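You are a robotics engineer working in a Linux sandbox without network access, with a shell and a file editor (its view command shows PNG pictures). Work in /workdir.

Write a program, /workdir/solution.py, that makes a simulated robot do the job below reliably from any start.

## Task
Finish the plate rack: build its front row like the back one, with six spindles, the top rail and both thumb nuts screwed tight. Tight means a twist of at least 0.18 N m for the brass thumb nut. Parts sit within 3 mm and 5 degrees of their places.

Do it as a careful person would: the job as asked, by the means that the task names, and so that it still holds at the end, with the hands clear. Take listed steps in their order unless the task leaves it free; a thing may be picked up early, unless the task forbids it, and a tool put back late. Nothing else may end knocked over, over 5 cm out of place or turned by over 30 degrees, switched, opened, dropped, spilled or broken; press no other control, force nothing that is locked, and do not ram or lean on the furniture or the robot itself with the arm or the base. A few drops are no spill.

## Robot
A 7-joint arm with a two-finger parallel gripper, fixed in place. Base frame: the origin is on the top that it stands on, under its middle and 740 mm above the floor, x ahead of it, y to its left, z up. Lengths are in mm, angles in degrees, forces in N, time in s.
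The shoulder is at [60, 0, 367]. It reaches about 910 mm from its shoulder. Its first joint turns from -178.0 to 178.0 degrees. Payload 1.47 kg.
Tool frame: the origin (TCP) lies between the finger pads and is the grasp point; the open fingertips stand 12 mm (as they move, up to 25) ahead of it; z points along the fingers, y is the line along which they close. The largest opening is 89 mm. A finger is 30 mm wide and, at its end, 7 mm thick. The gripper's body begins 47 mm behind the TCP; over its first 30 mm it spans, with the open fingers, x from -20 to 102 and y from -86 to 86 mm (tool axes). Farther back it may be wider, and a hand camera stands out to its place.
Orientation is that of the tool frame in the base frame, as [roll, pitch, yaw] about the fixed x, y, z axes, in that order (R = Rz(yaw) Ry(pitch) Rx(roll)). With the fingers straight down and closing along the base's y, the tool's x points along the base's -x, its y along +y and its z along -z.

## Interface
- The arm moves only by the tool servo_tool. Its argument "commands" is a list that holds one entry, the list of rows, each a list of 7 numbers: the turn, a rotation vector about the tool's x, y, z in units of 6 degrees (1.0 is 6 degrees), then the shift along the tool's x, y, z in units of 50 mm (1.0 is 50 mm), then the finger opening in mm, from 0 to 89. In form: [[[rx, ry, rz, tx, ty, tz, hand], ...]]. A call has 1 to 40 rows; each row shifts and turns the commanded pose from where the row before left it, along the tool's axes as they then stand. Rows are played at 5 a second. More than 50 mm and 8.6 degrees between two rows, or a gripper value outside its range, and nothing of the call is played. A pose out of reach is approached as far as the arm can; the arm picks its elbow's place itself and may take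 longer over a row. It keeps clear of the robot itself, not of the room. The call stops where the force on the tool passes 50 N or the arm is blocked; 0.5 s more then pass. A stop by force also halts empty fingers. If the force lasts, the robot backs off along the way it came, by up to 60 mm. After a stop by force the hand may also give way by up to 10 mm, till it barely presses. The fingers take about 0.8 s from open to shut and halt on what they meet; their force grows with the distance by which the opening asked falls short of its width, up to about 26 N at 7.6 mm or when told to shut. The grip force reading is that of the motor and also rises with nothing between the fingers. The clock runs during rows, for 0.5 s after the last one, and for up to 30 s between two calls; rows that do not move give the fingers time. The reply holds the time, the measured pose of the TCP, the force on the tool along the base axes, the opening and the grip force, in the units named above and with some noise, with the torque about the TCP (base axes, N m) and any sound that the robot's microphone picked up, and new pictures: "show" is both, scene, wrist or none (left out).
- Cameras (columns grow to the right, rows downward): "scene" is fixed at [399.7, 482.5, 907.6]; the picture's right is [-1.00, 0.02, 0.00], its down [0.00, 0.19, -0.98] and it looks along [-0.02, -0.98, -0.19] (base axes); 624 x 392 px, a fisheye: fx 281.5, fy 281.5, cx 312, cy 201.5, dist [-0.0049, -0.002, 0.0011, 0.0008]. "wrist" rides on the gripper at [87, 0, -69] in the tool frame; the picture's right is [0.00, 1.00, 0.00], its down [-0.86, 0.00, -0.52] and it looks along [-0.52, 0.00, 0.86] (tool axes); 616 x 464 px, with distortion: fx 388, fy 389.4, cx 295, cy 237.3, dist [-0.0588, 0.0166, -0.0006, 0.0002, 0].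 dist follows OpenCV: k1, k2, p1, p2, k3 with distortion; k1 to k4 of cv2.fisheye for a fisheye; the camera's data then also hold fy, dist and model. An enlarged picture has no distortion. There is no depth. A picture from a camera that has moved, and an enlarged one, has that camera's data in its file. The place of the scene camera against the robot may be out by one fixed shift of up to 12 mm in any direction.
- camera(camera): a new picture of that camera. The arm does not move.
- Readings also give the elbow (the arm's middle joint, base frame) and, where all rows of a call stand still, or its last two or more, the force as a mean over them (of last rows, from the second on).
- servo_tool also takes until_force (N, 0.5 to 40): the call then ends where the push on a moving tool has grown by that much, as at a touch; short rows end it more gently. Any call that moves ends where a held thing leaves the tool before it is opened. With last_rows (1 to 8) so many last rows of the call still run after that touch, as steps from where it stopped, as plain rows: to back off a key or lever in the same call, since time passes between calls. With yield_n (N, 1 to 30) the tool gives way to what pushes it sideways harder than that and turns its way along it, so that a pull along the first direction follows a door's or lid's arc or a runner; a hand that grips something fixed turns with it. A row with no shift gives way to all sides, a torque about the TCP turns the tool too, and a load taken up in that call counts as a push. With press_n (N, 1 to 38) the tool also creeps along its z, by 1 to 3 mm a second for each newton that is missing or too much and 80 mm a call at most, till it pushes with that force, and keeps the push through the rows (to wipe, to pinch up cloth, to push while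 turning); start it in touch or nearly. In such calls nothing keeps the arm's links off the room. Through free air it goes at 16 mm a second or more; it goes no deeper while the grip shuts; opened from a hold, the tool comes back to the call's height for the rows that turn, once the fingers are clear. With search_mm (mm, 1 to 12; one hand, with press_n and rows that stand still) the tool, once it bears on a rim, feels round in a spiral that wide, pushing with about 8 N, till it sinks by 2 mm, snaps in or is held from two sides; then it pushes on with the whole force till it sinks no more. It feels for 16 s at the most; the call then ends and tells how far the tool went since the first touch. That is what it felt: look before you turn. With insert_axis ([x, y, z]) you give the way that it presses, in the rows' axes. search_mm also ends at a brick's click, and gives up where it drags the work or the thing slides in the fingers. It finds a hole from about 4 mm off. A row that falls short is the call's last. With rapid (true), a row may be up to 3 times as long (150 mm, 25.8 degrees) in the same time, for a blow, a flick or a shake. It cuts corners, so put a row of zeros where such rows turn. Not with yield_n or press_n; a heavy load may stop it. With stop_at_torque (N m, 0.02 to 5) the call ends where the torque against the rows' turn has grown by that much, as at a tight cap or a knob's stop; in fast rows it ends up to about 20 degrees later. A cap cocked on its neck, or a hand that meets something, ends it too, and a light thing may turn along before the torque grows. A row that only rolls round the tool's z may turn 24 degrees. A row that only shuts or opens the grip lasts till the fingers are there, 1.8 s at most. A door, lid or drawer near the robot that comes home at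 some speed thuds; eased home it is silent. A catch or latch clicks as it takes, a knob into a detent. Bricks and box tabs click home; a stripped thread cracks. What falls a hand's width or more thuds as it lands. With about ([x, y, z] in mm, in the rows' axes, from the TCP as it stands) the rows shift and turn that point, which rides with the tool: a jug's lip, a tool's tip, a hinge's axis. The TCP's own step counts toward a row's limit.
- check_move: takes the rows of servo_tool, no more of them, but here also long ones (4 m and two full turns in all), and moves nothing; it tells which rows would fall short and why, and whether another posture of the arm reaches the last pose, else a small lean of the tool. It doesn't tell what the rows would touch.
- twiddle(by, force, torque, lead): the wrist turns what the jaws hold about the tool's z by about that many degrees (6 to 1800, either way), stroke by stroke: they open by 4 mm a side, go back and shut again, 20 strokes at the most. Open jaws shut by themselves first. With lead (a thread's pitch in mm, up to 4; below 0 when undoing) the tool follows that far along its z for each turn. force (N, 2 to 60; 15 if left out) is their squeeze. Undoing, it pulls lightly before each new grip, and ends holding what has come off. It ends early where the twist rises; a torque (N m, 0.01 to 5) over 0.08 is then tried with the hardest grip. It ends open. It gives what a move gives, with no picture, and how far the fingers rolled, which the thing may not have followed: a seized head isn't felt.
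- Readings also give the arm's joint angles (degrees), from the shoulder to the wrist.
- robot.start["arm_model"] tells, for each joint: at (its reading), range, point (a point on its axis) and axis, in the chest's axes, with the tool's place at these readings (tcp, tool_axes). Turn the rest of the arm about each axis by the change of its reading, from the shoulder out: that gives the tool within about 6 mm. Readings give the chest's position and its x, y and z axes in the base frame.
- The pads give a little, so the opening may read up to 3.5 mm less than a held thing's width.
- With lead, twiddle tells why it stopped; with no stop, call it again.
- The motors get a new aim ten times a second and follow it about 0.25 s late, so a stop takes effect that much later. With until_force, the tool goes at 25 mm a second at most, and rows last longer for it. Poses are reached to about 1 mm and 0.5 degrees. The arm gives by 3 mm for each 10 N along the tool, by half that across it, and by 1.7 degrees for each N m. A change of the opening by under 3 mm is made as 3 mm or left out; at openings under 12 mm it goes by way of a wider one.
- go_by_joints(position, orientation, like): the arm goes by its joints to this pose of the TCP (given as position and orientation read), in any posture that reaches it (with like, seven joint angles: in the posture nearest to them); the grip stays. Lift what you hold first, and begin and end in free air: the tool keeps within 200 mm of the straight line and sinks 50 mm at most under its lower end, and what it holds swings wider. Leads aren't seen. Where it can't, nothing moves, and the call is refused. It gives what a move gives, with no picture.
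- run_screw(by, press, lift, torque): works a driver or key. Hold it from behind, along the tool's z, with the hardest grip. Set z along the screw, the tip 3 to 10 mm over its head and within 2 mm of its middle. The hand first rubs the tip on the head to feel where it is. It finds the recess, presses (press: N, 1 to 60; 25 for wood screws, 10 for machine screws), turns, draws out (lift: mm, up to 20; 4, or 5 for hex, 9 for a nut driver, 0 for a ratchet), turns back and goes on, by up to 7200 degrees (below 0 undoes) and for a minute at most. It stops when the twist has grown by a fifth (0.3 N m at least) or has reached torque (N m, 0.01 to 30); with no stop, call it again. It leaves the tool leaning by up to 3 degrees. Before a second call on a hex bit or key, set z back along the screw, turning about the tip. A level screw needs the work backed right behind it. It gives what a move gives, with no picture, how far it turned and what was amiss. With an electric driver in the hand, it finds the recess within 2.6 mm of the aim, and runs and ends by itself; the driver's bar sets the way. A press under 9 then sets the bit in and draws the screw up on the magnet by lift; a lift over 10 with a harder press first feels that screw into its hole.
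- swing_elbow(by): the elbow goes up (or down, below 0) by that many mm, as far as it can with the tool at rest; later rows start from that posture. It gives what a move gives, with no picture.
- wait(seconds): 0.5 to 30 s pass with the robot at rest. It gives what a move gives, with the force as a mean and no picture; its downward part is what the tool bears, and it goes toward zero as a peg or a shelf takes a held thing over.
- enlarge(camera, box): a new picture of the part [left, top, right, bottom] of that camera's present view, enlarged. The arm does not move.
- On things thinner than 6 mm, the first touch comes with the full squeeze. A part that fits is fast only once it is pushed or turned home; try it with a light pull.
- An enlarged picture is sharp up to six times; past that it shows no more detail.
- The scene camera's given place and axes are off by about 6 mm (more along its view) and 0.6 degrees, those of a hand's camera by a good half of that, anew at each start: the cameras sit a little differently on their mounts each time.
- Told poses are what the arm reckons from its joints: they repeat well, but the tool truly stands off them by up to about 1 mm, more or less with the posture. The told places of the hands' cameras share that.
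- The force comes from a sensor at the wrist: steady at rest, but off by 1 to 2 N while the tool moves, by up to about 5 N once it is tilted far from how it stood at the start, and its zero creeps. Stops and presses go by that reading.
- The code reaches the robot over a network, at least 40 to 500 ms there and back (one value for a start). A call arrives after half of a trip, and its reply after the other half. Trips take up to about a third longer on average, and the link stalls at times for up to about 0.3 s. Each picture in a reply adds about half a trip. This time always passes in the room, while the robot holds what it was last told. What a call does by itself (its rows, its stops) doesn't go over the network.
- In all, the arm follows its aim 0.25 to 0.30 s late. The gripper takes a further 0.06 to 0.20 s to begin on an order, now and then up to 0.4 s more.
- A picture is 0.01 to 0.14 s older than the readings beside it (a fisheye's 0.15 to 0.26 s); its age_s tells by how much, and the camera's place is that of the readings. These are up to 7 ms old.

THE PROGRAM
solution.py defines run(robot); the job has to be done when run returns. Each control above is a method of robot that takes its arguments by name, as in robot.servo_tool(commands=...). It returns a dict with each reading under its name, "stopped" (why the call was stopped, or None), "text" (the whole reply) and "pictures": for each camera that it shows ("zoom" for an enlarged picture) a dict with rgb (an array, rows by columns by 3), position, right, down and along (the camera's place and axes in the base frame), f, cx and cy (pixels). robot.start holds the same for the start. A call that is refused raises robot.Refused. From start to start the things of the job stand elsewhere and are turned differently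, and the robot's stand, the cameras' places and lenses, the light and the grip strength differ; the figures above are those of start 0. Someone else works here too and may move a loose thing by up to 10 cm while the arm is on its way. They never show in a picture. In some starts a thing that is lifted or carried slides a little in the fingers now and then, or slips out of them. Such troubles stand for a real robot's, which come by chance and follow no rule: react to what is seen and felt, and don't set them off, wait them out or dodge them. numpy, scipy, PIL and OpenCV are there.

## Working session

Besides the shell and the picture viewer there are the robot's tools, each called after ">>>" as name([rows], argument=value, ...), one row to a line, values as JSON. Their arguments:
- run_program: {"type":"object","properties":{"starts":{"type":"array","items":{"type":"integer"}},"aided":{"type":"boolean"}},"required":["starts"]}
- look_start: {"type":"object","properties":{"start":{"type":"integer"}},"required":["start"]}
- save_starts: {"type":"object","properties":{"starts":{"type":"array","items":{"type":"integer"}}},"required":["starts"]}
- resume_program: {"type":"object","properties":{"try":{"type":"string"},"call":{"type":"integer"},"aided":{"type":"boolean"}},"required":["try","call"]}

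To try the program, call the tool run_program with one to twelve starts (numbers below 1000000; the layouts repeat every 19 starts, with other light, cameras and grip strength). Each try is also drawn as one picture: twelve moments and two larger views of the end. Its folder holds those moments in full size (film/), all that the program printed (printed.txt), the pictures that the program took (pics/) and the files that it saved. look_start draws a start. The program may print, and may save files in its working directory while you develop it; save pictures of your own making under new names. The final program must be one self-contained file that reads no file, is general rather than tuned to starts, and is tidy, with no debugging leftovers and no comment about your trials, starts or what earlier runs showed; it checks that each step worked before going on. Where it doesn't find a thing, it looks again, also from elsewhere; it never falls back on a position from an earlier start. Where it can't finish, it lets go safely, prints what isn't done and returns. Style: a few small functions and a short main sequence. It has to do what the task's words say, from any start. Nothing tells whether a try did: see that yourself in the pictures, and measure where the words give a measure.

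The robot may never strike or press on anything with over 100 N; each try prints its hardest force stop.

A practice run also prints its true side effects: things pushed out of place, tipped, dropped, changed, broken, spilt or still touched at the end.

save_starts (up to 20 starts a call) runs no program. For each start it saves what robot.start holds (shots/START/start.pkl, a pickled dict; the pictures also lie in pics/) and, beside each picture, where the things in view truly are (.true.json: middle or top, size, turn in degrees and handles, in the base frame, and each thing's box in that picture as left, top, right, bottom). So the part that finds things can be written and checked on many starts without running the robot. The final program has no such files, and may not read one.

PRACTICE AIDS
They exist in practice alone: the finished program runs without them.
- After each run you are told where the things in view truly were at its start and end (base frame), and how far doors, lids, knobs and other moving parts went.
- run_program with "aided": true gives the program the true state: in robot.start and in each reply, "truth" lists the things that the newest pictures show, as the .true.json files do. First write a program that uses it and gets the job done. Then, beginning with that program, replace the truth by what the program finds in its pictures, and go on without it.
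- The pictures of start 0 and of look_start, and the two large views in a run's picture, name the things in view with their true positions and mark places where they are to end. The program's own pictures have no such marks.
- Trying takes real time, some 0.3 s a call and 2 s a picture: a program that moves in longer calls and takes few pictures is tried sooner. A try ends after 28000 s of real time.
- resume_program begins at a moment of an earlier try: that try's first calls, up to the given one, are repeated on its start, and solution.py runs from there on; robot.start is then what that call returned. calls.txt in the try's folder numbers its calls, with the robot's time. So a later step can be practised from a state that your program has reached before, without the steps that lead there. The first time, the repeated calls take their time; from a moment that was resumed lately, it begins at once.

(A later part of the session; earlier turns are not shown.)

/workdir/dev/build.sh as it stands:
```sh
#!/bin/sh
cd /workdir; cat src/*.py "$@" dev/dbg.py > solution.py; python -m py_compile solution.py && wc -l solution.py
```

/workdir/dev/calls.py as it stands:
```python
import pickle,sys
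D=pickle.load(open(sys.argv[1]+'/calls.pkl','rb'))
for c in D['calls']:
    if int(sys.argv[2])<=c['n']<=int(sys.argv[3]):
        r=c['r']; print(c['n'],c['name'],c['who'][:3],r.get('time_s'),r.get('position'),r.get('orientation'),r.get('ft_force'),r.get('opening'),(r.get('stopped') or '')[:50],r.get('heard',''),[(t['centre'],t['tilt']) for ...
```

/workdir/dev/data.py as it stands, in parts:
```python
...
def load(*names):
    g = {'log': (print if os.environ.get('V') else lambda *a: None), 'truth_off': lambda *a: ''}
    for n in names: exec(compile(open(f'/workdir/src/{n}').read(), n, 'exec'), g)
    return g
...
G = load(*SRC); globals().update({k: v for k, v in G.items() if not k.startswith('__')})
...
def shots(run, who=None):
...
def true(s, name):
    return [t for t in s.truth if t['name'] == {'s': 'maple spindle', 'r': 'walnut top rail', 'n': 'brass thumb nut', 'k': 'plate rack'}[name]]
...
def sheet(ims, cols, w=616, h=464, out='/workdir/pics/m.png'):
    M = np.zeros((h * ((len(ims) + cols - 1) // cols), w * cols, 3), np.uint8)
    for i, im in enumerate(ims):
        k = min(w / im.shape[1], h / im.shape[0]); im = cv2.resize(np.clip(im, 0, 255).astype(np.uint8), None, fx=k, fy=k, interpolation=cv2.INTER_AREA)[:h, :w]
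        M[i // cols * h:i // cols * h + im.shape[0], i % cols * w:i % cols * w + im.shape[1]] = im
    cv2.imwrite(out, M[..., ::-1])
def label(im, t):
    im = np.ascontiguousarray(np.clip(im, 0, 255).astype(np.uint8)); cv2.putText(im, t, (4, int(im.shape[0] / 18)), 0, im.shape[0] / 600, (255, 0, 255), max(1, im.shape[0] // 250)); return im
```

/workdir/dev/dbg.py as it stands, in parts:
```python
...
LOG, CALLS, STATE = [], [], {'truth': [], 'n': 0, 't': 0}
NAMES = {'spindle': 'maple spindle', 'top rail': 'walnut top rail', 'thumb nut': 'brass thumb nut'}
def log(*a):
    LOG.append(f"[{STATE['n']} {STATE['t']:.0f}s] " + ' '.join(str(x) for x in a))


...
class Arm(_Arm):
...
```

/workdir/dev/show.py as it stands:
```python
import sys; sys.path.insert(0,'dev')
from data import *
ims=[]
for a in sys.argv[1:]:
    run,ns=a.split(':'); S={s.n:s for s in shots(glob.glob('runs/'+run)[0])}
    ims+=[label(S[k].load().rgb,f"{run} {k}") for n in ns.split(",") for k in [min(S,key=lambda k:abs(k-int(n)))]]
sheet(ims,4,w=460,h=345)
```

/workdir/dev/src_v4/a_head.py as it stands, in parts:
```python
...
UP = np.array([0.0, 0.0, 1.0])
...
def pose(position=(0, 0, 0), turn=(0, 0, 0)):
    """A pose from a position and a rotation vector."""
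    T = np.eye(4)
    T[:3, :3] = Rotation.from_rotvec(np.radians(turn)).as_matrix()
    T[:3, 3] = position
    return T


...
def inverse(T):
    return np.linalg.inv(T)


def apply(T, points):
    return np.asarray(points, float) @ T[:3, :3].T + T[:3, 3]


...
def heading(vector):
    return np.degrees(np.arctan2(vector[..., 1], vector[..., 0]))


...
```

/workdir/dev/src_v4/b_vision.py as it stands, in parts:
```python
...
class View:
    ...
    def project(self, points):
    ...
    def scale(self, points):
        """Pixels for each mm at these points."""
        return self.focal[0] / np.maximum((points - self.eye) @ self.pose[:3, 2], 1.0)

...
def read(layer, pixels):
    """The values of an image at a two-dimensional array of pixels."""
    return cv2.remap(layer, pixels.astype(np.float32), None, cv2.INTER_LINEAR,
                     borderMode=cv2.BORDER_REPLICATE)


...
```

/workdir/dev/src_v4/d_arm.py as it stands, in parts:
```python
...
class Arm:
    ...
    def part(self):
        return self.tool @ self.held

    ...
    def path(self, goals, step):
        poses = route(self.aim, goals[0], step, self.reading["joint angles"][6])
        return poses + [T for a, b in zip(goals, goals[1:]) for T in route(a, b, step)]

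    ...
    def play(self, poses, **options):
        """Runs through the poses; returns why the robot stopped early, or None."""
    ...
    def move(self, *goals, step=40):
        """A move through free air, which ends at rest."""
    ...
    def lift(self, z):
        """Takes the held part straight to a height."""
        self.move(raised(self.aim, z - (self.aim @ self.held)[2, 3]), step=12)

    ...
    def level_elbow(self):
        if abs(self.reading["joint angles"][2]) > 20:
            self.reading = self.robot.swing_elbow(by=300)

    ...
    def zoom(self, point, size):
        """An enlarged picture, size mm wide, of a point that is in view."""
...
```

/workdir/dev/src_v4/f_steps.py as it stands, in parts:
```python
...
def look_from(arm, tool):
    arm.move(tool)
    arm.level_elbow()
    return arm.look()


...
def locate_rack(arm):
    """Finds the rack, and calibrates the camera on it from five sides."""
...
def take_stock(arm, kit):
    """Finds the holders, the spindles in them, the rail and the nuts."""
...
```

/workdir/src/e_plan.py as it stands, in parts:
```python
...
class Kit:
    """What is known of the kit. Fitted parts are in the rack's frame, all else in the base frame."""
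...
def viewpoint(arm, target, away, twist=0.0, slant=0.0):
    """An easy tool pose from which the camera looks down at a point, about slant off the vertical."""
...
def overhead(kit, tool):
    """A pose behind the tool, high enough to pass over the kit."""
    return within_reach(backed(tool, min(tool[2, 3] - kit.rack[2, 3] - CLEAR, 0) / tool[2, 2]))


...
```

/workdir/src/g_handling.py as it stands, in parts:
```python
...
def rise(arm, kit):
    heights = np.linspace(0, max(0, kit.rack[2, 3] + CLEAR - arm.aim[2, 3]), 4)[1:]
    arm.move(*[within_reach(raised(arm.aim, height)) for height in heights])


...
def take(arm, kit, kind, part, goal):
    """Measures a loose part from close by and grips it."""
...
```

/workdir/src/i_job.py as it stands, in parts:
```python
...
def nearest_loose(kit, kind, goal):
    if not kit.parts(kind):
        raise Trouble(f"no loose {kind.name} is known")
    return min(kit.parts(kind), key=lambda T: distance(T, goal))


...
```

```bash
cd /workdir; python dev/calls.py runs/028_start53 118 156 | cut -c1-170 | grep -E "enlarge|camera"; rm -f pics/m.png; python dev/show.py '028_start53:122,124,125,139,140,142,154,155'
```

```text
118 camera ['look', 'take', 'fit_spindle'] None None None None None   []
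122 enlarge ['zoom', 'see_gap', 'carry_spindle'] None None None None None   []
124 enlarge ['zoom', 'see_gap', 'watch_spindle'] None None None None None   [([501.0, -147.0, 236.0], 3)]
125 enlarge ['zoom', 'watch_spindle', 'carry_spindle'] None None None None None   [([501.0, -147.0, 235.0], 3)]
127 enlarge ['zoom', 'see_gap', 'watch_spindle'] None None None None None   [([500.0, -146.0, 251.0], 1)]
129 enlarge ['zoom', 'see_gap', 'watch_spindle'] None None None None None   [([538.0, -127.0, 251.0], 1)]
131 enlarge ['zoom', 'see_gap', 'watch_spindle'] None None None None None   [([568.0, -98.0, 251.0], 1)]
133 enlarge ['zoom', 'see_gap', 'watch_spindle'] None None None None None   [([573.0, -53.0, 250.0], 1)]
135 enlarge ['zoom', 'see_gap', 'watch_spindle'] None None None None None   [([573.0, -8.0, 250.0], 1)]
137 enlarge ['zoom', 'see_gap', 'watch_spindle'] None None None None None   [([615.0, -10.0, 249.0], 1)]
139 enlarge ['zoom', 'see_gap', 'watch_spindle'] None None None None None   [([626.0, -11.0, 250.0], 1)]
140 enlarge ['zoom', 'measure_spindle', 'measure_held'] None None None None None   [([626.0, -11.0, 250.0], 1)]
141 enlarge ['zoom', 'see_gap', 'watch_spindle'] None None None None None   [([625.0, -11.0, 250.0], 1)]
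142 enlarge ['zoom', 'watch_spindle', 'measure_spindle'] None None None None None   [([625.0, -11.0, 250.0], 1)]
143 enlarge ['zoom', 'measure_spindle', 'measure_spindle'] None None None None None   [([625.0, -11.0, 250.0], 1)]
144 enlarge ['zoom', 'measure_socket', 'seat'] None None None None None   [([626.0, -11.0, 250.0], 1)]
154 enlarge ['zoom', 'see_gap', 'watch_spindle'] None None None None None   [([624.0, -13.0, 260.0], 1)]
155 enlarge ['zoom', 'watch_spindle', 'measure_spindle'] None None None None None   [([624.0, -13.0, 260.0], 1)]
156 enlarge ['zoom', 'measure_spindle', 'measure_held'] None None None None None   [([624.0, -13.0, 260.0], 1)]
```

View /workdir/pics/m.png

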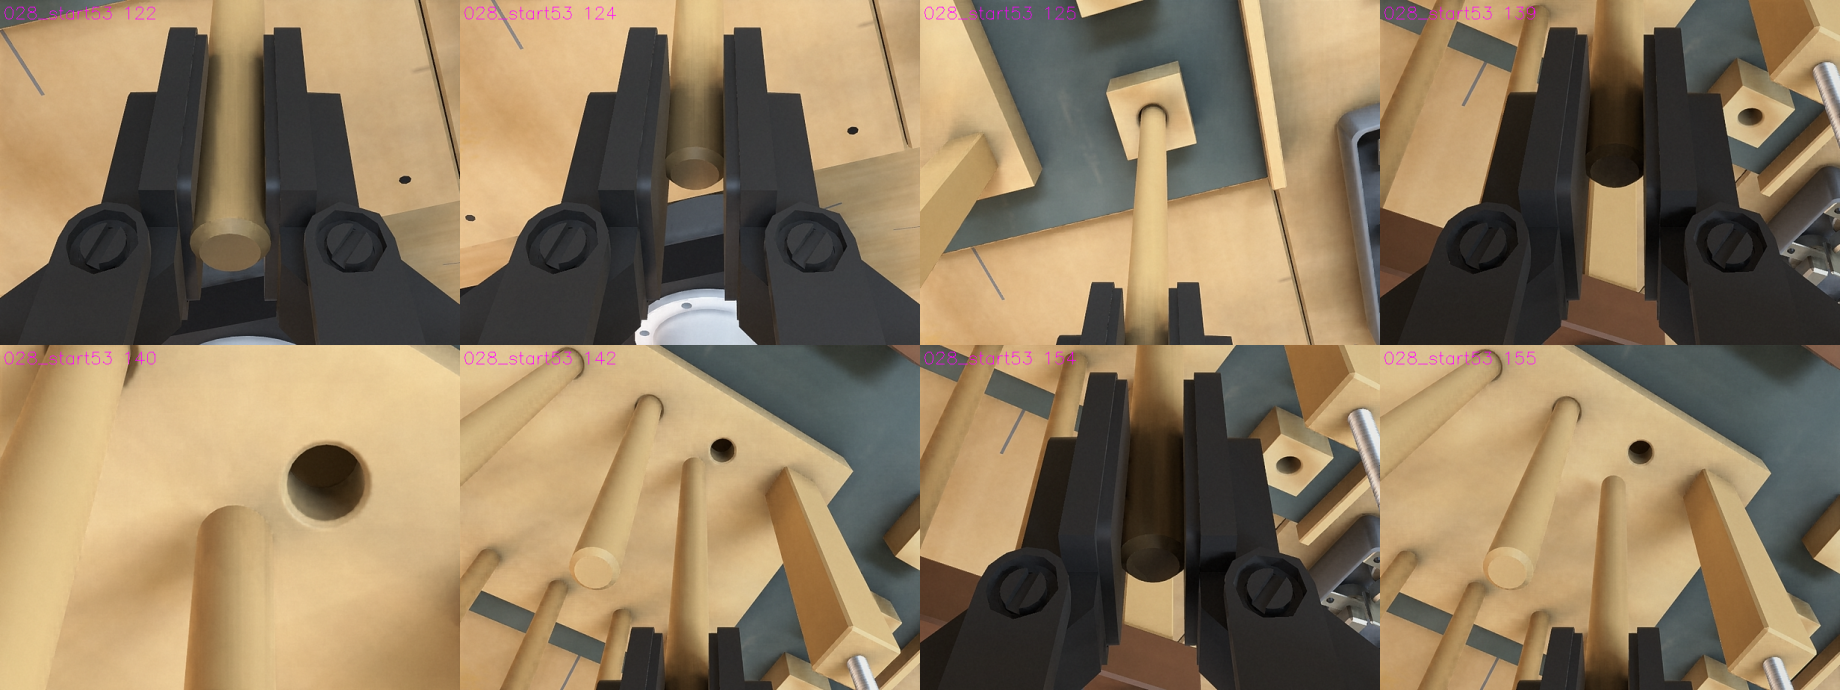

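```bash
cd /workdir; for s in 56 47; do grep -E "rail|recheck [0-9]" runs/028_start$s/log.txt | grep -v level | cut -c1-170 | tail -22; done; rm -f pics/m.png; python dev/show.py '028_start56:274,279' '028_start47:286,292' '028_start42:271' '028_start43:269' '028_start51:278' '028_start57:263'
```

```text
[262 441s] recheck 6 0.05 [-0.  -0.2 -0. ] [0. 0. 0.]
[263 444s] option top rail 2.1 r 245.0 lean -24.0 roll 0.0 x -52.0 span 276.0 [-20.  32.  -7.]
[264 444s] option top rail 2.82 r 244.0 lean -24.0 roll 5.0 x -52.0 span 269.0 [-27.  33.   2.]
[265 444s] option top rail 2.89 r 246.0 lean -24.0 roll -5.0 x -52.0 span 281.0 [-13.  35. -17.]
[269 452s] hover top rail 0.83 [ 0.5 -0.3 -0.3]
[275 467s] held top rail 0.46 [-3.5 -0.3  0. ] [0.1 0.4 0.3] true-seen [-0.   3.8  0.7] tilt 0
[277 472s] lowered top rail True 30.7 [0.5, -0.8, 0.0]
[280 476s] held top rail 0.38 [ 3.3 -0.4 -0. ] [-0.  -0.   0.1] true-seen [-0.  -1.  -2.2] tilt 1
[286 488s] lowered top rail True 30.8 [0.3, -0.6, 0.4]
[289 492s] held top rail 0.35 [-0.2  0.1 -0. ] [0. 0. 0.] true-seen [ 0.3  3.  -1.5] tilt 0
[291 497s] lowered top rail True 32.3 [-0.2, -0.1, 0.5]
[294 500s] held top rail 0.45 [ 2.6 -0.3 -0. ] [-0.   0.5  0.1] true-seen [-0.5 -0.2 -1.6] tilt 0
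[299 511s] lowered top rail True 29.7 [0.3, -1.3, 0.8]
[300 513s] lowered top rail True 28.9 [0.5, -1.0, -0.4]
[303 517s] held top rail 0.45 [ 2.5 -0.3 -0. ] [0.  0.3 0.1] true-seen [-0.6 -0.1 -1.7] tilt 0
[309 533s] lowered top rail True 0.7 [0.6, 0.0, 0.3]
[312 537s] confirm top rail 0.7 [ 0.1 -0.1  0. ] true-seen [ 0.2 -0.6 -0.3] tilt 0
[316 546s] recheck 6 0.03 [-0.   0.1 -0. ] [ 0.  0. -0.]
[353 775s] recheck 6 0.04 [ 0.2 -0.5 -0. ] [0.  0.  0.1]
[384 993s] recheck 6 0.03 [ 0.  0. -0.] [0. 0. 0.]
[267 335s] recheck 6 0.02 [-0.2  0.   0. ] [ 0.  0. -0.]
[268 337s] option top rail 0.14 r 430.0 lean -12.0 roll 0.0 x -5.0 span 406.0 [-12.  33. -21.]
[273 344s] hover top rail 0.83 [-0.2  0.1  0.1]
[283 361s] held top rail 0.7 [-0.6  0.   0. ] [ 0.   0.2 -0.2] true-seen [0.8 0.4 0.6] tilt 0
[289 371s] lowered top rail True 27.8 [0.4, 0.4, 0.2]
[290 373s] lowered top rail True 27.1 [0.4, 0.3, -0.8]
[293 376s] held top rail 0.7 [-0.  -0.2  0. ] [-0.   0.3  0. ] true-seen [ 0.8  0.4 -0.3] tilt 0
[295 381s] lowered top rail True 27.7 [-0.1, -0.5, -0.5]
[296 386s] lowered top rail True -0.4 [-3.9, 1.4, 1.8]
[299 390s] confirm top rail 0.69 [ 1.  -0.1 -0. ] true-seen [ 0.4  0.1 -0. ] tilt 0
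[304 397s] recheck 5 0.03 [-0.3  0.1  0. ] [ 0.  0. -0.]
[351 613s] recheck 6 0.05 [-0.2 -0.8  0. ] [0.  0.  0.2]
[362 632s] at [ 238.1 -103.3  172.5] [('rail', [-0.0, -60.0, 169.0], 0, 0), ('nut', [-146.0, -61.0, 186.0], -168, 0), ('nut', [239.0, -133.0, 8.0], 2, 0)]
[364 633s] then [('rail', [-0.0, -60.0, 169.0], 0, 0), ('nut', [-146.0, -61.0, 186.0], -168, 0), ('nut', [239.0, -133.0, 8.0], 2, 0)]
[366 635s] then [('rail', [-0.0, -60.0, 169.0], 0, 0), ('nut', [-146.0, -61.0, 186.0], -168, 0), ('nut', [239.0, -133.0, 8.0], 2, 0)]
[376 648s] AFTER [('rail', [-0.0, -60.0, 169.0], 0, 0), ('nut', [-146.0, -61.0, 186.0], -168, 0), ('nut', [239.0, -133.0, 8.0], 2, 0)]
```

View /workdir/pics/m.png

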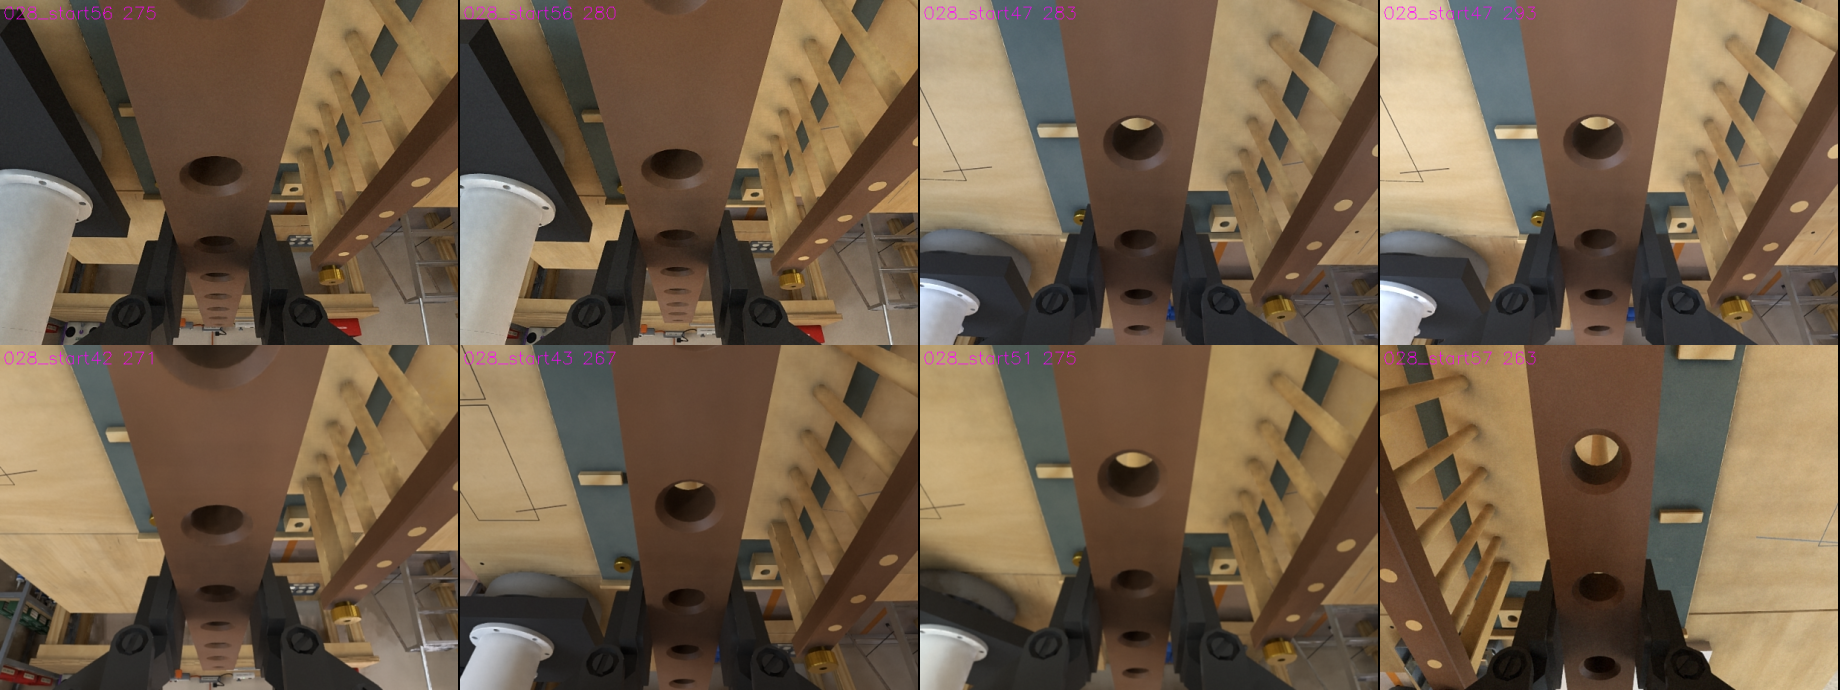

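```bash
cd /workdir; cat > dev/t42.py <<'EOF'
import sys; sys.path.insert(0,'dev')
from data import *
for run in sorted(glob.glob('runs/028*')+glob.glob('runs/024*')):
    D=pickle.load(open(run+'/calls.pkl','rb')); out=[]
    for c in D['calls']:
        if 'fit_rail' in c['who'] and c['who'][1:2]==['feel_down'] and 'lower_into' in c['who']:
            T=pose(c['r']['position']); T[:3,:3]=Rotation.from_euler('xyz',c['r']['orientation'],degrees=True).as_matrix()
            R=inverse(c['kit']['rack'])@T
            out.append((round(float((heading(R[:3,1])+180)%180-90),2), R[:3,3].round(1).tolist()))
    print(run[-2:],out)
EOF
python dev/t42.py
```

```text
31 [(0.14, [-0.4, -60.4, 178.8])]
32 [(-0.08, [-5.6, -59.0, 180.5])]
33 []
35 []
36 [(-0.04, [-5.0, -59.5, 181.8])]
38 [(0.0, [-5.3, -60.2, 209.4]), (0.06, [-4.6, -60.0, 208.5]), (0.06, [-4.7, -60.6, 209.5]), (0.06, [-4.8, -60.4, 209.3]), (-0.04, [-5.5, -60.1, 209.4]), (-0.08, [-5.5, -60.2, 209.1]), (-0.07, [-4.7, -60.2, 180.8])]
39 [(0.04, [5.4, -60.0, 181.0])]
40 [(-0.15, [-52.2, -59.7, 212.6]), (-0.47, [-51.7, -59.6, 211.9]), (-0.37, [-50.9, -59.5, 182.8])]
42 [(-0.09, [-9.5, -60.6, 182.4])]
43 [(0.01, [-5.0, -60.2, 180.3])]
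46 [(-0.23, [-11.5, -59.6, 196.0])]
47 [(0.31, [-5.8, -59.5, 209.2]), (0.21, [-5.9, -59.5, 208.5]), (0.19, [-6.0, -60.2, 209.1]), (0.09, [-6.6, -60.0, 181.0])]
51 [(-0.21, [-6.3, -59.8, 181.2])]
53 []
56 [(-0.24, [-54.3, -60.0, 219.3]), (-0.25, [-54.5, -59.5, 219.9]), (-0.26, [-56.6, -59.8, 221.3]), (-0.27, [-53.5, -59.6, 218.6]), (-0.23, [-53.4, -59.5, 217.9]), (-0.45, [-52.0, -60.1, 190.3])]
57 [(0.03, [-0.0, -60.2, 177.3])]
```

```bash
cd /workdir; cat > dev/exp_ring.py <<'EOF'


RING = ((0, 15), (-90, -25), (0, -25), (90, -25))


def wide_ring(arm, kit, point):
    return [look_from(arm, overhead(kit, viewpoint(arm, point, 400, *side))) for side in RING]


def close_ring(arm, kit, point, size):
    for side in RING:
        arm.move(overhead(kit, viewpoint(arm, point, 340, *side)))
        arm.level_elbow()
        arm.zoom(point, size)


def run(robot):
    arm = Arm(robot)
    rng = np.random.default_rng(int(abs(robot.start['pictures']['wrist']['f'] * 1e4)))
    kit = locate_rack(arm)
    take_stock(arm, kit)
    for kind, side in ((Nut, -1), (Nut, 1), (Spindle, -1), (Spindle, 1), (Rail, 0)):
        try:
            goal = kit.rack @ pose((side * 240, -150 if kind is not Spindle else -75, 10))
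            take(arm, kit, kind, nearest_loose(kit, kind, goal), goal)
            arm.lift({Nut: rng.uniform(110, 200), Spindle: 45, Rail: rng.uniform(80, 200)}[kind] + kit.rack[2, 3])
            shift = {Nut: (-side * rng.uniform(0, 60), rng.uniform(0, 30), 0), Spindle: (-side * rng.uniform(0, 35), -rng.uniform(30, 60), 0), Rail: (0, rng.uniform(0, 20), 0)}[kind]
            arm.move(pose(kit.rack[:3, :3] @ shift) @ arm.aim @ pose(turn=(0, {Nut: -15, Spindle: 7, Rail: 0}[kind], 0)), step=20)
            here = arm.part[:3, 3]
            arm.load = None
            arm.opening = kind.size[1] + 5; arm.play([arm.aim] * 6)
            arm.opening = 89; arm.play([arm.aim] * 6)
            rise(arm, kit)
            known = [apply(T, UP * k.size[2] / 2) for k, T in kit.loose] + STATE.setdefault('old', [])
            found = []
            wide_ring(arm, kit, np.append(here[:2], kit.rack[2, 3] + 20))
            for c in CALLS[-12:]:
                found += [t for t in c['r'].get('truth', []) if t['name'] == NAMES[kind.name] and all(np.linalg.norm(t['centre'] - k) > 8 for k in known)]
            if found:
                STATE['old'].append(np.array(found[-1]['centre']))
                close_ring(arm, kit, np.array(found[-1]['centre']) + rng.uniform(-4, 4, 3), max(kind.size) + 70)
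                log('DROP', kind.name, apply(inverse(kit.rack), found[-1]['centre']).round(), found[-1]['tilt'])
        except Trouble as t:
            log('T', t); arm.opening = 60; arm.play([arm.aim] * 5); rise(arm, kit)
EOF
dev/build.sh dev/exp_ring.py
```

```text
1372 solution.py
```

>>> run_program(starts=[1,3,7,9,11,16], aided=true)

```text
start 1: the program ran to its end; ended at 333 s after 184 calls; force stops 0; side effects: none; picture: runs/029_start1/film.png
truly, at the start (base frame, mm): plate rack middle [562.0, 87.0, 231.0], turned 91.0 degrees; maple spindle middle [639.0, -152.0, 220.0], turned 91.0 degrees; maple spindle middle [569.0, -152.0, 220.0], turned 91.0 degrees; maple spindle middle [499.0, -153.0, 220.0], turned 91.0 degrees; maple spindle middle [635.0, 328.0, 220.0], turned 91.0 degrees; maple spindle middle [565.0, 327.0, 220.0], turned 91.0 degrees; maple spindle middle [495.0, 327.0, 220.0], turned 91.0 degrees; walnut top rail middle [717.0, 89.0, 153.0], turned 91.0 degrees; brass thumb nut middle [714.0, -151.0, 142.0], turned 91.0 degrees; brass thumb nut middle [710.0, 329.0, 142.0], turned 91.0 degrees; plate rack kit board middle [597.0, 88.0, 139.0], turned 91.0 degrees
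truly, at the end (base frame, mm): plate rack middle [562.0, 87.0, 231.0], turned 91.0 degrees; maple spindle middle [611.0, -117.0, 147.0], turned -106.0 degrees; maple spindle middle [569.0, -152.0, 220.0], turned 91.0 degrees; maple spindle middle [499.0, -153.0, 220.0], turned 91.0 degrees; maple spindle middle [573.0, 319.0, 164.0], turned 126.0 degrees; maple spindle middle [564.0, 328.0, 220.0], turned 91.0 degrees; maple spindle middle [495.0, 327.0, 220.0], turned 91.0 degrees; walnut top rail middle [699.0, 89.0, 153.0], turned 91.0 degrees; brass thumb nut middle [654.0, -112.0, 142.0], turned 176.0 degrees; brass thumb nut middle [708.0, 274.0, 142.0], turned 108.0 degrees; plate rack kit board middle [597.0, 88.0, 139.0], turned 91.0 degrees
end 184 332.6

start 3: the program ran to its end; ended at 337 s after 193 calls; force stops 0; side effects: none; picture: runs/029_start3/film.png
truly, at the start (base frame, mm): plate rack middle [350.0, 427.0, 111.0], turned -93.0 degrees; maple spindle middle [289.0, 670.0, 100.0], turned -93.0 degrees; maple spindle middle [359.0, 667.0, 100.0], turned -93.0 degrees; maple spindle middle [428.0, 663.0, 100.0], turned -93.0 degrees; maple spindle middle [262.0, 191.0, 100.0], turned -93.0 degrees; maple spindle middle [332.0, 187.0, 100.0], turned -93.0 degrees; maple spindle middle [402.0, 183.0, 100.0], turned -93.0 degrees; walnut top rail middle [196.0, 435.0, 33.0], turned -93.0 degrees; brass thumb nut middle [214.0, 674.0, 22.0], turned -93.0 degrees; brass thumb nut middle [188.0, 195.0, 22.0], turned -93.0 degrees
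truly, at the end (base frame, mm): plate rack middle [350.0, 427.0, 111.0], turned -93.0 degrees; maple spindle middle [256.0, 555.0, 20.0], turned 167.0 degrees; maple spindle middle [359.0, 666.0, 100.0], turned -93.0 degrees; maple spindle middle [428.0, 663.0, 100.0], turned -93.0 degrees; maple spindle middle [173.0, 149.0, 33.0], turned 115.0 degrees; maple spindle middle [332.0, 187.0, 100.0], turned -93.0 degrees; maple spindle middle [402.0, 183.0, 100.0], turned -93.0 degrees; walnut top rail middle [200.0, 435.0, 33.0], turned -93.0 degrees; brass thumb nut middle [219.0, 617.0, 27.0], turned -20.0 degrees; brass thumb nut middle [188.0, 196.0, 22.0], turned -94.0 degrees; plate rack kit board middle [316.0, 429.0, 19.0], turned -93.0 degrees
end 193 337.0

start 7: the program ran to its end; ended at 465 s after 208 calls; force stops 0; side effects: plate spindle1 on the floor; plate spindle4 on the floor; plate nut1 was dropped, not set down; plate nut2 was dropped, not set down; plate rail was dropped, not set down; picture: runs/029_start7/film.png
truly, at the start (base frame, mm): plate rack middle [360.0, 366.0, 111.0], turned -87.0 degrees; maple spindle middle [273.0, 601.0, 100.0], turned -87.0 degrees; maple spindle middle [342.0, 605.0, 100.0], turned -87.0 degrees; maple spindle middle [412.0, 609.0, 100.0], turned -87.0 degrees; maple spindle middle [297.0, 122.0, 100.0], turned -87.0 degrees; maple spindle middle [367.0, 126.0, 100.0], turned -87.0 degrees; maple spindle middle [437.0, 129.0, 100.0], turned -87.0 degrees; walnut top rail middle [205.0, 358.0, 33.0], turned -87.0 degrees; brass thumb nut middle [198.0, 598.0, 22.0], turned -87.0 degrees; brass thumb nut middle [222.0, 118.0, 22.0], turned -87.0 degrees; plate rack kit board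 middle [325.0, 364.0, 19.0], turned -87.0 degrees
truly, at the end (base frame, mm): plate rack middle [364.0, 364.0, 111.0], turned -86.0 degrees; maple spindle middle [343.0, 605.0, 100.0], turned -87.0 degrees; maple spindle middle [412.0, 609.0, 100.0], turned -87.0 degrees; maple spindle middle [367.0, 126.0, 100.0], turned -87.0 degrees; maple spindle middle [437.0, 129.0, 100.0], turned -87.0 degrees; walnut top rail middle [221.0, 359.0, 33.0], turned -88.0 degrees; brass thumb nut middle [214.0, 550.0, 22.0], turned 49.0 degrees; brass thumb nut middle [226.0, 119.0, 22.0], turned 20.0 degrees; plate rack kit board middle [325.0, 364.0, 19.0], turned -87.0 degrees
end 208 463.8

start 9: the program ran to its end; ended at 360 s after 206 calls; force stops 0; side effects: plate nut1 was dropped, not set down; plate nut2 was dropped, not set down; plate rail was dropped, not set down; picture: runs/029_start9/film.png
truly, at the start (base frame, mm): plate rack middle [430.0, -377.0, 111.0], turned -177.0 degrees; maple spindle middle [666.0, -291.0, 100.0], turned -177.0 degrees; maple spindle middle [670.0, -361.0, 100.0], turned -177.0 degrees; maple spindle middle [673.0, -431.0, 100.0], turned -177.0 degrees; maple spindle middle [187.0, -313.0, 100.0], turned -177.0 degrees; maple spindle middle [190.0, -383.0, 100.0], turned -177.0 degrees; maple spindle middle [193.0, -452.0, 100.0], turned -177.0 degrees; walnut top rail middle [423.0, -222.0, 33.0], turned -177.0 degrees; brass thumb nut middle [660.0, -202.0, 22.0], turned 35.0 degrees; brass thumb nut middle [183.0, -238.0, 22.0], turned -177.0 degrees; plate rack kit board middle [428.0, -342.0, 19.0], turned -177.0 degrees
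truly, at the end (base frame, mm): plate rack middle [429.0, -380.0, 111.0], turned -176.0 degrees; maple spindle middle [566.0, -276.0, 20.0], turned -84.0 degrees; maple spindle middle [670.0, -361.0, 100.0], turned -177.0 degrees; maple spindle middle [673.0, -431.0, 100.0], turned -177.0 degrees; maple spindle middle [148.0, -17.0, 6.0], turned -49.0 degrees; maple spindle middle [190.0, -383.0, 100.0], turned -177.0 degrees; maple spindle middle [193.0, -453.0, 100.0], turned -177.0 degrees; walnut top rail middle [426.0, -255.0, 34.0], turned 178.0 degrees; brass thumb nut middle [620.0, -213.0, 22.0], turned 43.0 degrees; brass thumb nut middle [190.0, -226.0, 22.0], turned -95.0 degrees; plate rack kit board middle [428.0, -342.0, 19.0], turned -177.0 degrees
end 206 359.7

start 11: the program ran to its end; ended at 375 s after 217 calls; force stops 0; side effects: none; picture: runs/029_start11/film.png
truly, at the start (base frame, mm): plate rack middle [427.0, -369.0, 111.0], turned 178.0 degrees; maple spindle middle [664.0, -275.0, 100.0], turned -178.0 degrees; maple spindle middle [667.0, -345.0, 100.0], turned -178.0 degrees; maple spindle middle [669.0, -415.0, 100.0], turned -178.0 degrees; maple spindle middle [184.0, -291.0, 100.0], turned -178.0 degrees; maple spindle middle [187.0, -361.0, 100.0], turned -178.0 degrees; maple spindle middle [189.0, -431.0, 100.0], turned -178.0 degrees; walnut top rail middle [422.0, -203.0, 33.0], turned -178.0 degrees; brass thumb nut middle [662.0, -200.0, 22.0], turned -178.0 degrees; brass thumb nut middle [182.0, -216.0, 22.0], turned -178.0 degrees
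truly, at the end (base frame, mm): plate rack middle [427.0, -369.0, 111.0], turned 178.0 degrees; maple spindle middle [666.0, -63.0, 6.0], turned 59.0 degrees; maple spindle middle [667.0, -345.0, 100.0], turned -178.0 degrees; maple spindle middle [669.0, -415.0, 100.0], turned -178.0 degrees; maple spindle middle [163.0, -34.0, 6.0], turned -63.0 degrees; maple spindle middle [187.0, -361.0, 100.0], turned -178.0 degrees; maple spindle middle [189.0, -431.0, 100.0], turned -178.0 degrees; walnut top rail middle [422.0, -210.0, 33.0], turned -176.0 degrees; brass thumb nut middle [611.0, -175.0, 22.0], turned -161.0 degrees; brass thumb nut middle [149.0, -267.0, 22.0], turned 66.0 degrees; plate rack kit board middle [426.0, -323.0, 19.0], turned -178.0 degrees
end 217 374.9

start 16: the program ran to its end; ended at 395 s after 204 calls; force stops 0; side effects: plate spindle1 on the floor; plate nut2 was dropped, not set down; plate rail was dropped, not set down; plate nut1 was dropped, not set down; picture: runs/029_start16/film.png
truly, at the start (base frame, mm): plate rack middle [550.0, 68.0, 111.0], turned -135.0 degrees; maple spindle middle [665.0, 292.0, 100.0], turned -135.0 degrees; maple spindle middle [714.0, 243.0, 100.0], turned -135.0 degrees; maple spindle middle [764.0, 194.0, 100.0], turned -135.0 degrees; maple spindle middle [328.0, -50.0, 100.0], turned -135.0 degrees; maple spindle middle [378.0, -99.0, 100.0], turned -135.0 degrees; maple spindle middle [427.0, -148.0, 100.0], turned -135.0 degrees; walnut top rail middle [439.0, 177.0, 33.0], turned -135.0 degrees; brass thumb nut middle [611.0, 345.0, 22.0], turned -135.0 degrees; brass thumb nut middle [274.0, 3.0, 22.0], turned -135.0 degrees; plate rack kit board middle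 [525.0, 93.0, 19.0], turned -135.0 degrees
truly, at the end (base frame, mm): plate rack middle [550.0, 68.0, 111.0], turned -135.0 degrees; maple spindle middle [714.0, 243.0, 100.0], turned -135.0 degrees; maple spindle middle [764.0, 194.0, 100.0], turned -135.0 degrees; maple spindle middle [252.0, 84.0, 16.0], turned 73.0 degrees; maple spindle middle [378.0, -99.0, 100.0], turned -135.0 degrees; walnut top rail middle [446.0, 170.0, 33.0], turned -132.0 degrees; brass thumb nut middle [594.0, 304.0, 22.0], turned -138.0 degrees; brass thumb nut middle [304.0, -23.0, 22.0], turned 101.0 degrees; plate rack kit board middle [525.0, 93.0, 19.0], turned -135.0 degrees
end 204 394.1
```

```bash
cd /workdir; grep -hE "DROP|\] T " runs/029*/log.txt | cut -d']' -f2- | tr '\n' ';'; cat > dev/t43.py <<'EOF'
import sys; sys.path.insert(0,'dev')
from data import *
def live(v):
    if isinstance(v, str) and v[:1] == '@': return G[v[1:]]
    if isinstance(v, (list, tuple)): return type(v)(live(x) for x in v)
    if isinstance(v, dict): return {live(a): live(b) for a, b in v.items()}
    return v
def cases(pat='runs/029*'):
    import re
    for run in sorted(glob.glob(pat)):
        D=pickle.load(open(run+'/calls.pkl','rb')); S=shots(run,['wide_ring','close_ring']); old=[]
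        for m in re.finditer(r'\[(\d+) \d+s\] DROP (.*) \[(.*)\] (\d+)', open(run+'/log.txt').read()):
            n=int(m[1]); ss=[s for s in S if s.n<=n][-8:]
            st=[c for c in D['calls'] if c['n']==n][0]['kit']; kit=Kit(st['rack']); vars(kit).update(live(st))
            kind={'spindle':Spindle,'thumb nut':Nut,'top rail':Rail}[m[2]]
            c=apply(kit.rack,[float(x) for x in m[3].split()])
            t=min((t for s in ss for t in true(s,m[2].split()[-1][0])),key=lambda t:np.linalg.norm(t['centre']-c))
            kit.old=list(old); old.append((kind,np.array(t['centre'])))
            yield run[9:],kind,ss[:4],ss[4:],kit,t
if __name__=='__main__':
    ims=[]
    for run,kind,W,C,kit,t in cases():
        if kind is Nut and t['tilt']>5:
            for s in C:
                v=s.load(); p=v.project(t['centre']).astype(int); h=int(22*v.scale(np.array(t['centre'])))
                ims.append(label(v.rgb[max(p[1]-h,0):p[1]+h,max(p[0]-h,0):p[0]+h],f"{run} {t['tilt']}"))
    sheet(ims,8,w=230,h=230)
EOF
rm -f pics/m.png; python dev/t43.py
```

```text
 T the arm was stopped: out of reach, approached as far as the arm can; DROP thumb nut [ 184. -148.    8.] 0; DROP spindle [-206.  -48.   13.] 95; DROP spindle [231. -14.  30.] 90; DROP top rail [  -0. -138.   19.] 0; T the fingers are empty; DROP thumb nut [281. -94.   8.] 0; DROP spindle [-230. -312.   -8.] 90; DROP spindle [ 209. -214.    3.] 98; DROP top rail [  10. -158.   19.] 0; DROP thumb nut [-199. -134.    9.] 0; DROP thumb nut [ 237. -110.    9.] 180; T the arm was stopped: out of reach, approached as far as the arm can; DROP spindle [ 198. -222.    3.] 97; DROP top rail [   0. -145.   20.] 0; DROP thumb nut [-183. -142.   13.] 90; T the fingers are empty; DROP spindle [-123. -101.    6.] 90; DROP spindle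 [ 287. -162.   19.] 81; DROP top rail [  -0. -151.   19.] 0; DROP thumb nut [-190. -138.    8.] 0; DROP thumb nut [ 241. -146.    8.] 180; T the arm was stopped: out of reach, approached as far as the arm can; T the arm was stopped: out of reach, approached as far as the arm can; DROP top rail [   1. -140.   19.] 0; DROP thumb nut [-197. -155.    8.] 0; DROP thumb nut [ 233. -161.    8.] 180; DROP spindle [-141.  -96.    6.] 90; DROP spindle [ 186. -213.    3.] 98; DROP top rail [  -2. -122.   20.] 0;
```

View /workdir/pics/m.png

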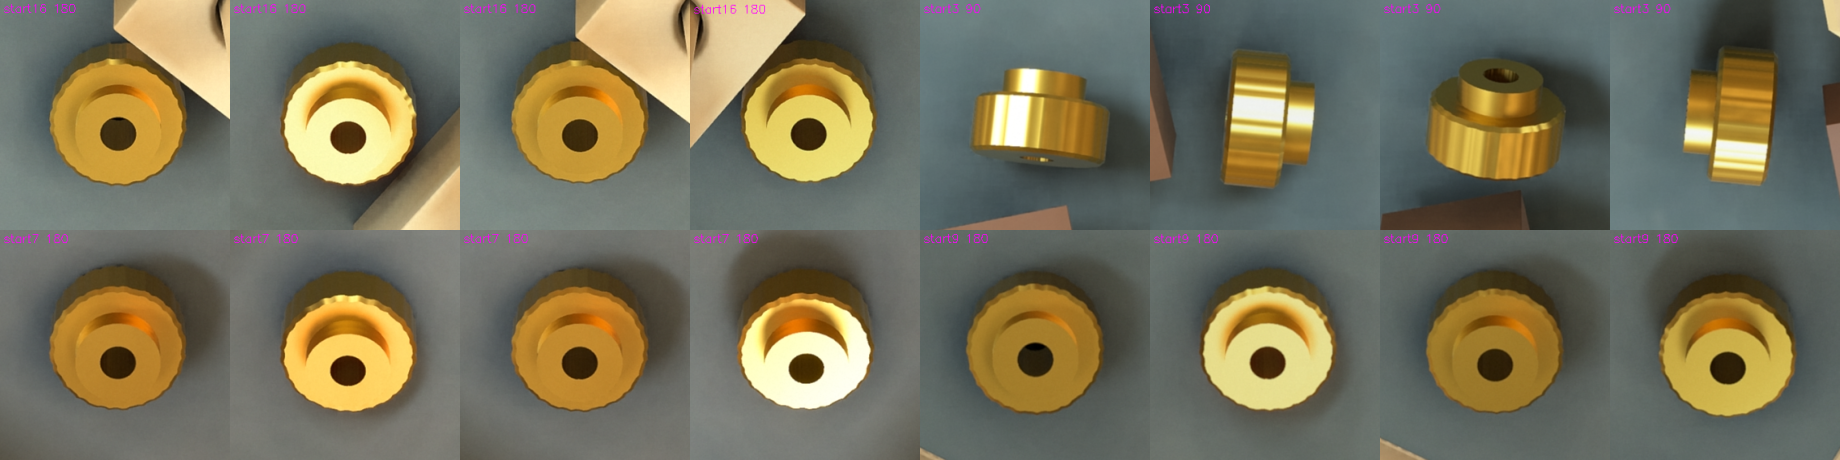

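```bash
cd /workdir; grep -E "hover|  !|DROP" runs/029_start11/log.txt runs/029_start3/log.txt | cut -c10-250 | grep -B1 "!" | grep -v "^--"; grep -E "  !" runs/029_start{1,7,16}/log.txt | cut -c10-330
```

```text
start11/log.txt:[61 104s] hover thumb nut 0.95 [ 0.6 -0.4  0. ]
start11/log.txt:[71 123s]   ! servo_tool ['play']  {'heard': 'thud'} [222.4, -239.0, 221.3] 30.0 
start11/log.txt:[181 313s] hover top rail 0.84 [ 0.6 -0.3  0.1]
start11/log.txt:[191 332s]   ! servo_tool ['play']  {'heard': 'thud'} [426.7, -212.3, 209.1] 33.3 
start3/log.txt:[38 68s] hover thumb nut 0.85 [0.4 0.1 0.1]
start3/log.txt:[45 84s]   ! servo_tool ['play']  {'heard': 'thud'} [232.3, 636.6, 219.0] 29.6 
start3/log.txt:[82 135s] hover thumb nut 0.89 [-0.4 -0.2  0.1]
start3/log.txt:[87 144s]   ! servo_tool ['play', 'move', 'lift'] stopped in row 6: the held thing left the tool; the commanded pose is now the measured one {} [189.8, 204.3, 114.6] 0.0 
start1/log.txt:[41 69s]   ! servo_tool ['play', 'move']  {'out of reach, approached as far as the arm can': 'row 2 (row 2: the arm is stretched; short by 4.0 mm and 2.0 degrees)'} [700.7, -131.9, 335.6] 25.5 [-11.8, 59.2, -6.0, 24.1, 8.9, 104.1, 26.4]
start1/log.txt:[42 71s]   ! servo_tool ['play']  {'heard': 'thud'} [700.4, -132.4, 335.9] 59.5 
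start1/log.txt:[56 98s]   ! servo_tool ['play']  {'heard': 'thud'} [707.8, 266.5, 309.4] 29.6 
start1/log.txt:[163 291s]   ! servo_tool ['play']  {'heard': 'thud'} [698.3, 95.5, 268.7] 32.5 
start7/log.txt:[38 82s]   ! servo_tool ['play']  {'heard': 'thud'} [222.4, 566.7, 216.6] 29.7 
start7/log.txt:[103 225s]   ! servo_tool ['play']  {'heard': 'thud'} [230.6, 584.0, 216.6] 16.8 
start7/log.txt:[104 228s]   ! servo_tool ['play']  {'heard': 'thud, thud'} [230.6, 584.0, 216.5] 88.8 
start7/log.txt:[105 230s]   ! servo_tool ['play', 'move', 'rise']  {'heard': 'thud'} [230.2, 584.2, 258.4] 88.8 
start7/log.txt:[125 283s]   ! servo_tool ['play', 'move', 'close_ring']  {'out of reach, approached as far as the arm can': "row 24 (row 24: the arm would meet the robot's body; short by 8.0 mm and 7.0 degrees)"} [5.8, -313.6, 260.3] 88.8 [-28.2, -114.6, -65.2, 160.0, -81.0, 99.8, 13.1]
start7/log.txt:[144 321s]   ! servo_tool ['play']  {'heard': 'thud, thud'} [242.5, 132.2, 215.4] 88.8 
start7/log.txt:[164 374s]   ! servo_tool ['play', 'move', 'close_ring']  {'out of reach, approached as far as the arm can': "row 39 (row 39: the arm would meet the robot's body; short by 10.0 mm and 1.0 degrees)"} [-56.0, 331.0, 259.9] 88.8 [123.8, -1.9, -8.9, 129.2, -9.3, 73.1, 160.6]
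start7/log.txt:[182 412s]   ! servo_tool ['play']  {'heard': 'thud'} [221.1, 364.3, 174.7] 32.4 
start16/log.txt:[43 77s]   ! servo_tool ['play']  {'heard': 'thud'} [603.8, 305.0, 215.8] 29.6 
start16/log.txt:[79 145s]   ! servo_tool ['play']  {'heard': 'thud'} [324.9, 29.4, 160.4] 30.0 
start16/log.txt:[114 210s]   ! servo_tool ['play']  {'heard': 'thud'} [621.9, 310.2, 212.6] 16.8 
start16/log.txt:[115 213s]   ! servo_tool ['play']  {'heard': 'thud'} [622.0, 310.2, 212.6] 88.4 
start16/log.txt:[116 215s]   ! servo_tool ['play', 'move', 'rise']  {'heard': 'thud'} [621.9, 309.6, 257.7] 88.4 
start16/log.txt:[136 265s]   ! servo_tool ['play', 'move', 'close_ring']  {'out of reach, approached as far as the arm can': "row 36 (row 36: the arm would meet the robot's body; short by 36.0 mm and 2.0 degrees)"} [-59.9, 320.4, 258.7] 88.4 [151.5, -10.1, -29.8, 137.4, -22.9, 68.0, 142.8]
start16/log.txt:[182 354s]   ! servo_tool ['play']  {'heard': 'thud'} [454.5, 167.7, 177.1] 32.5 
```

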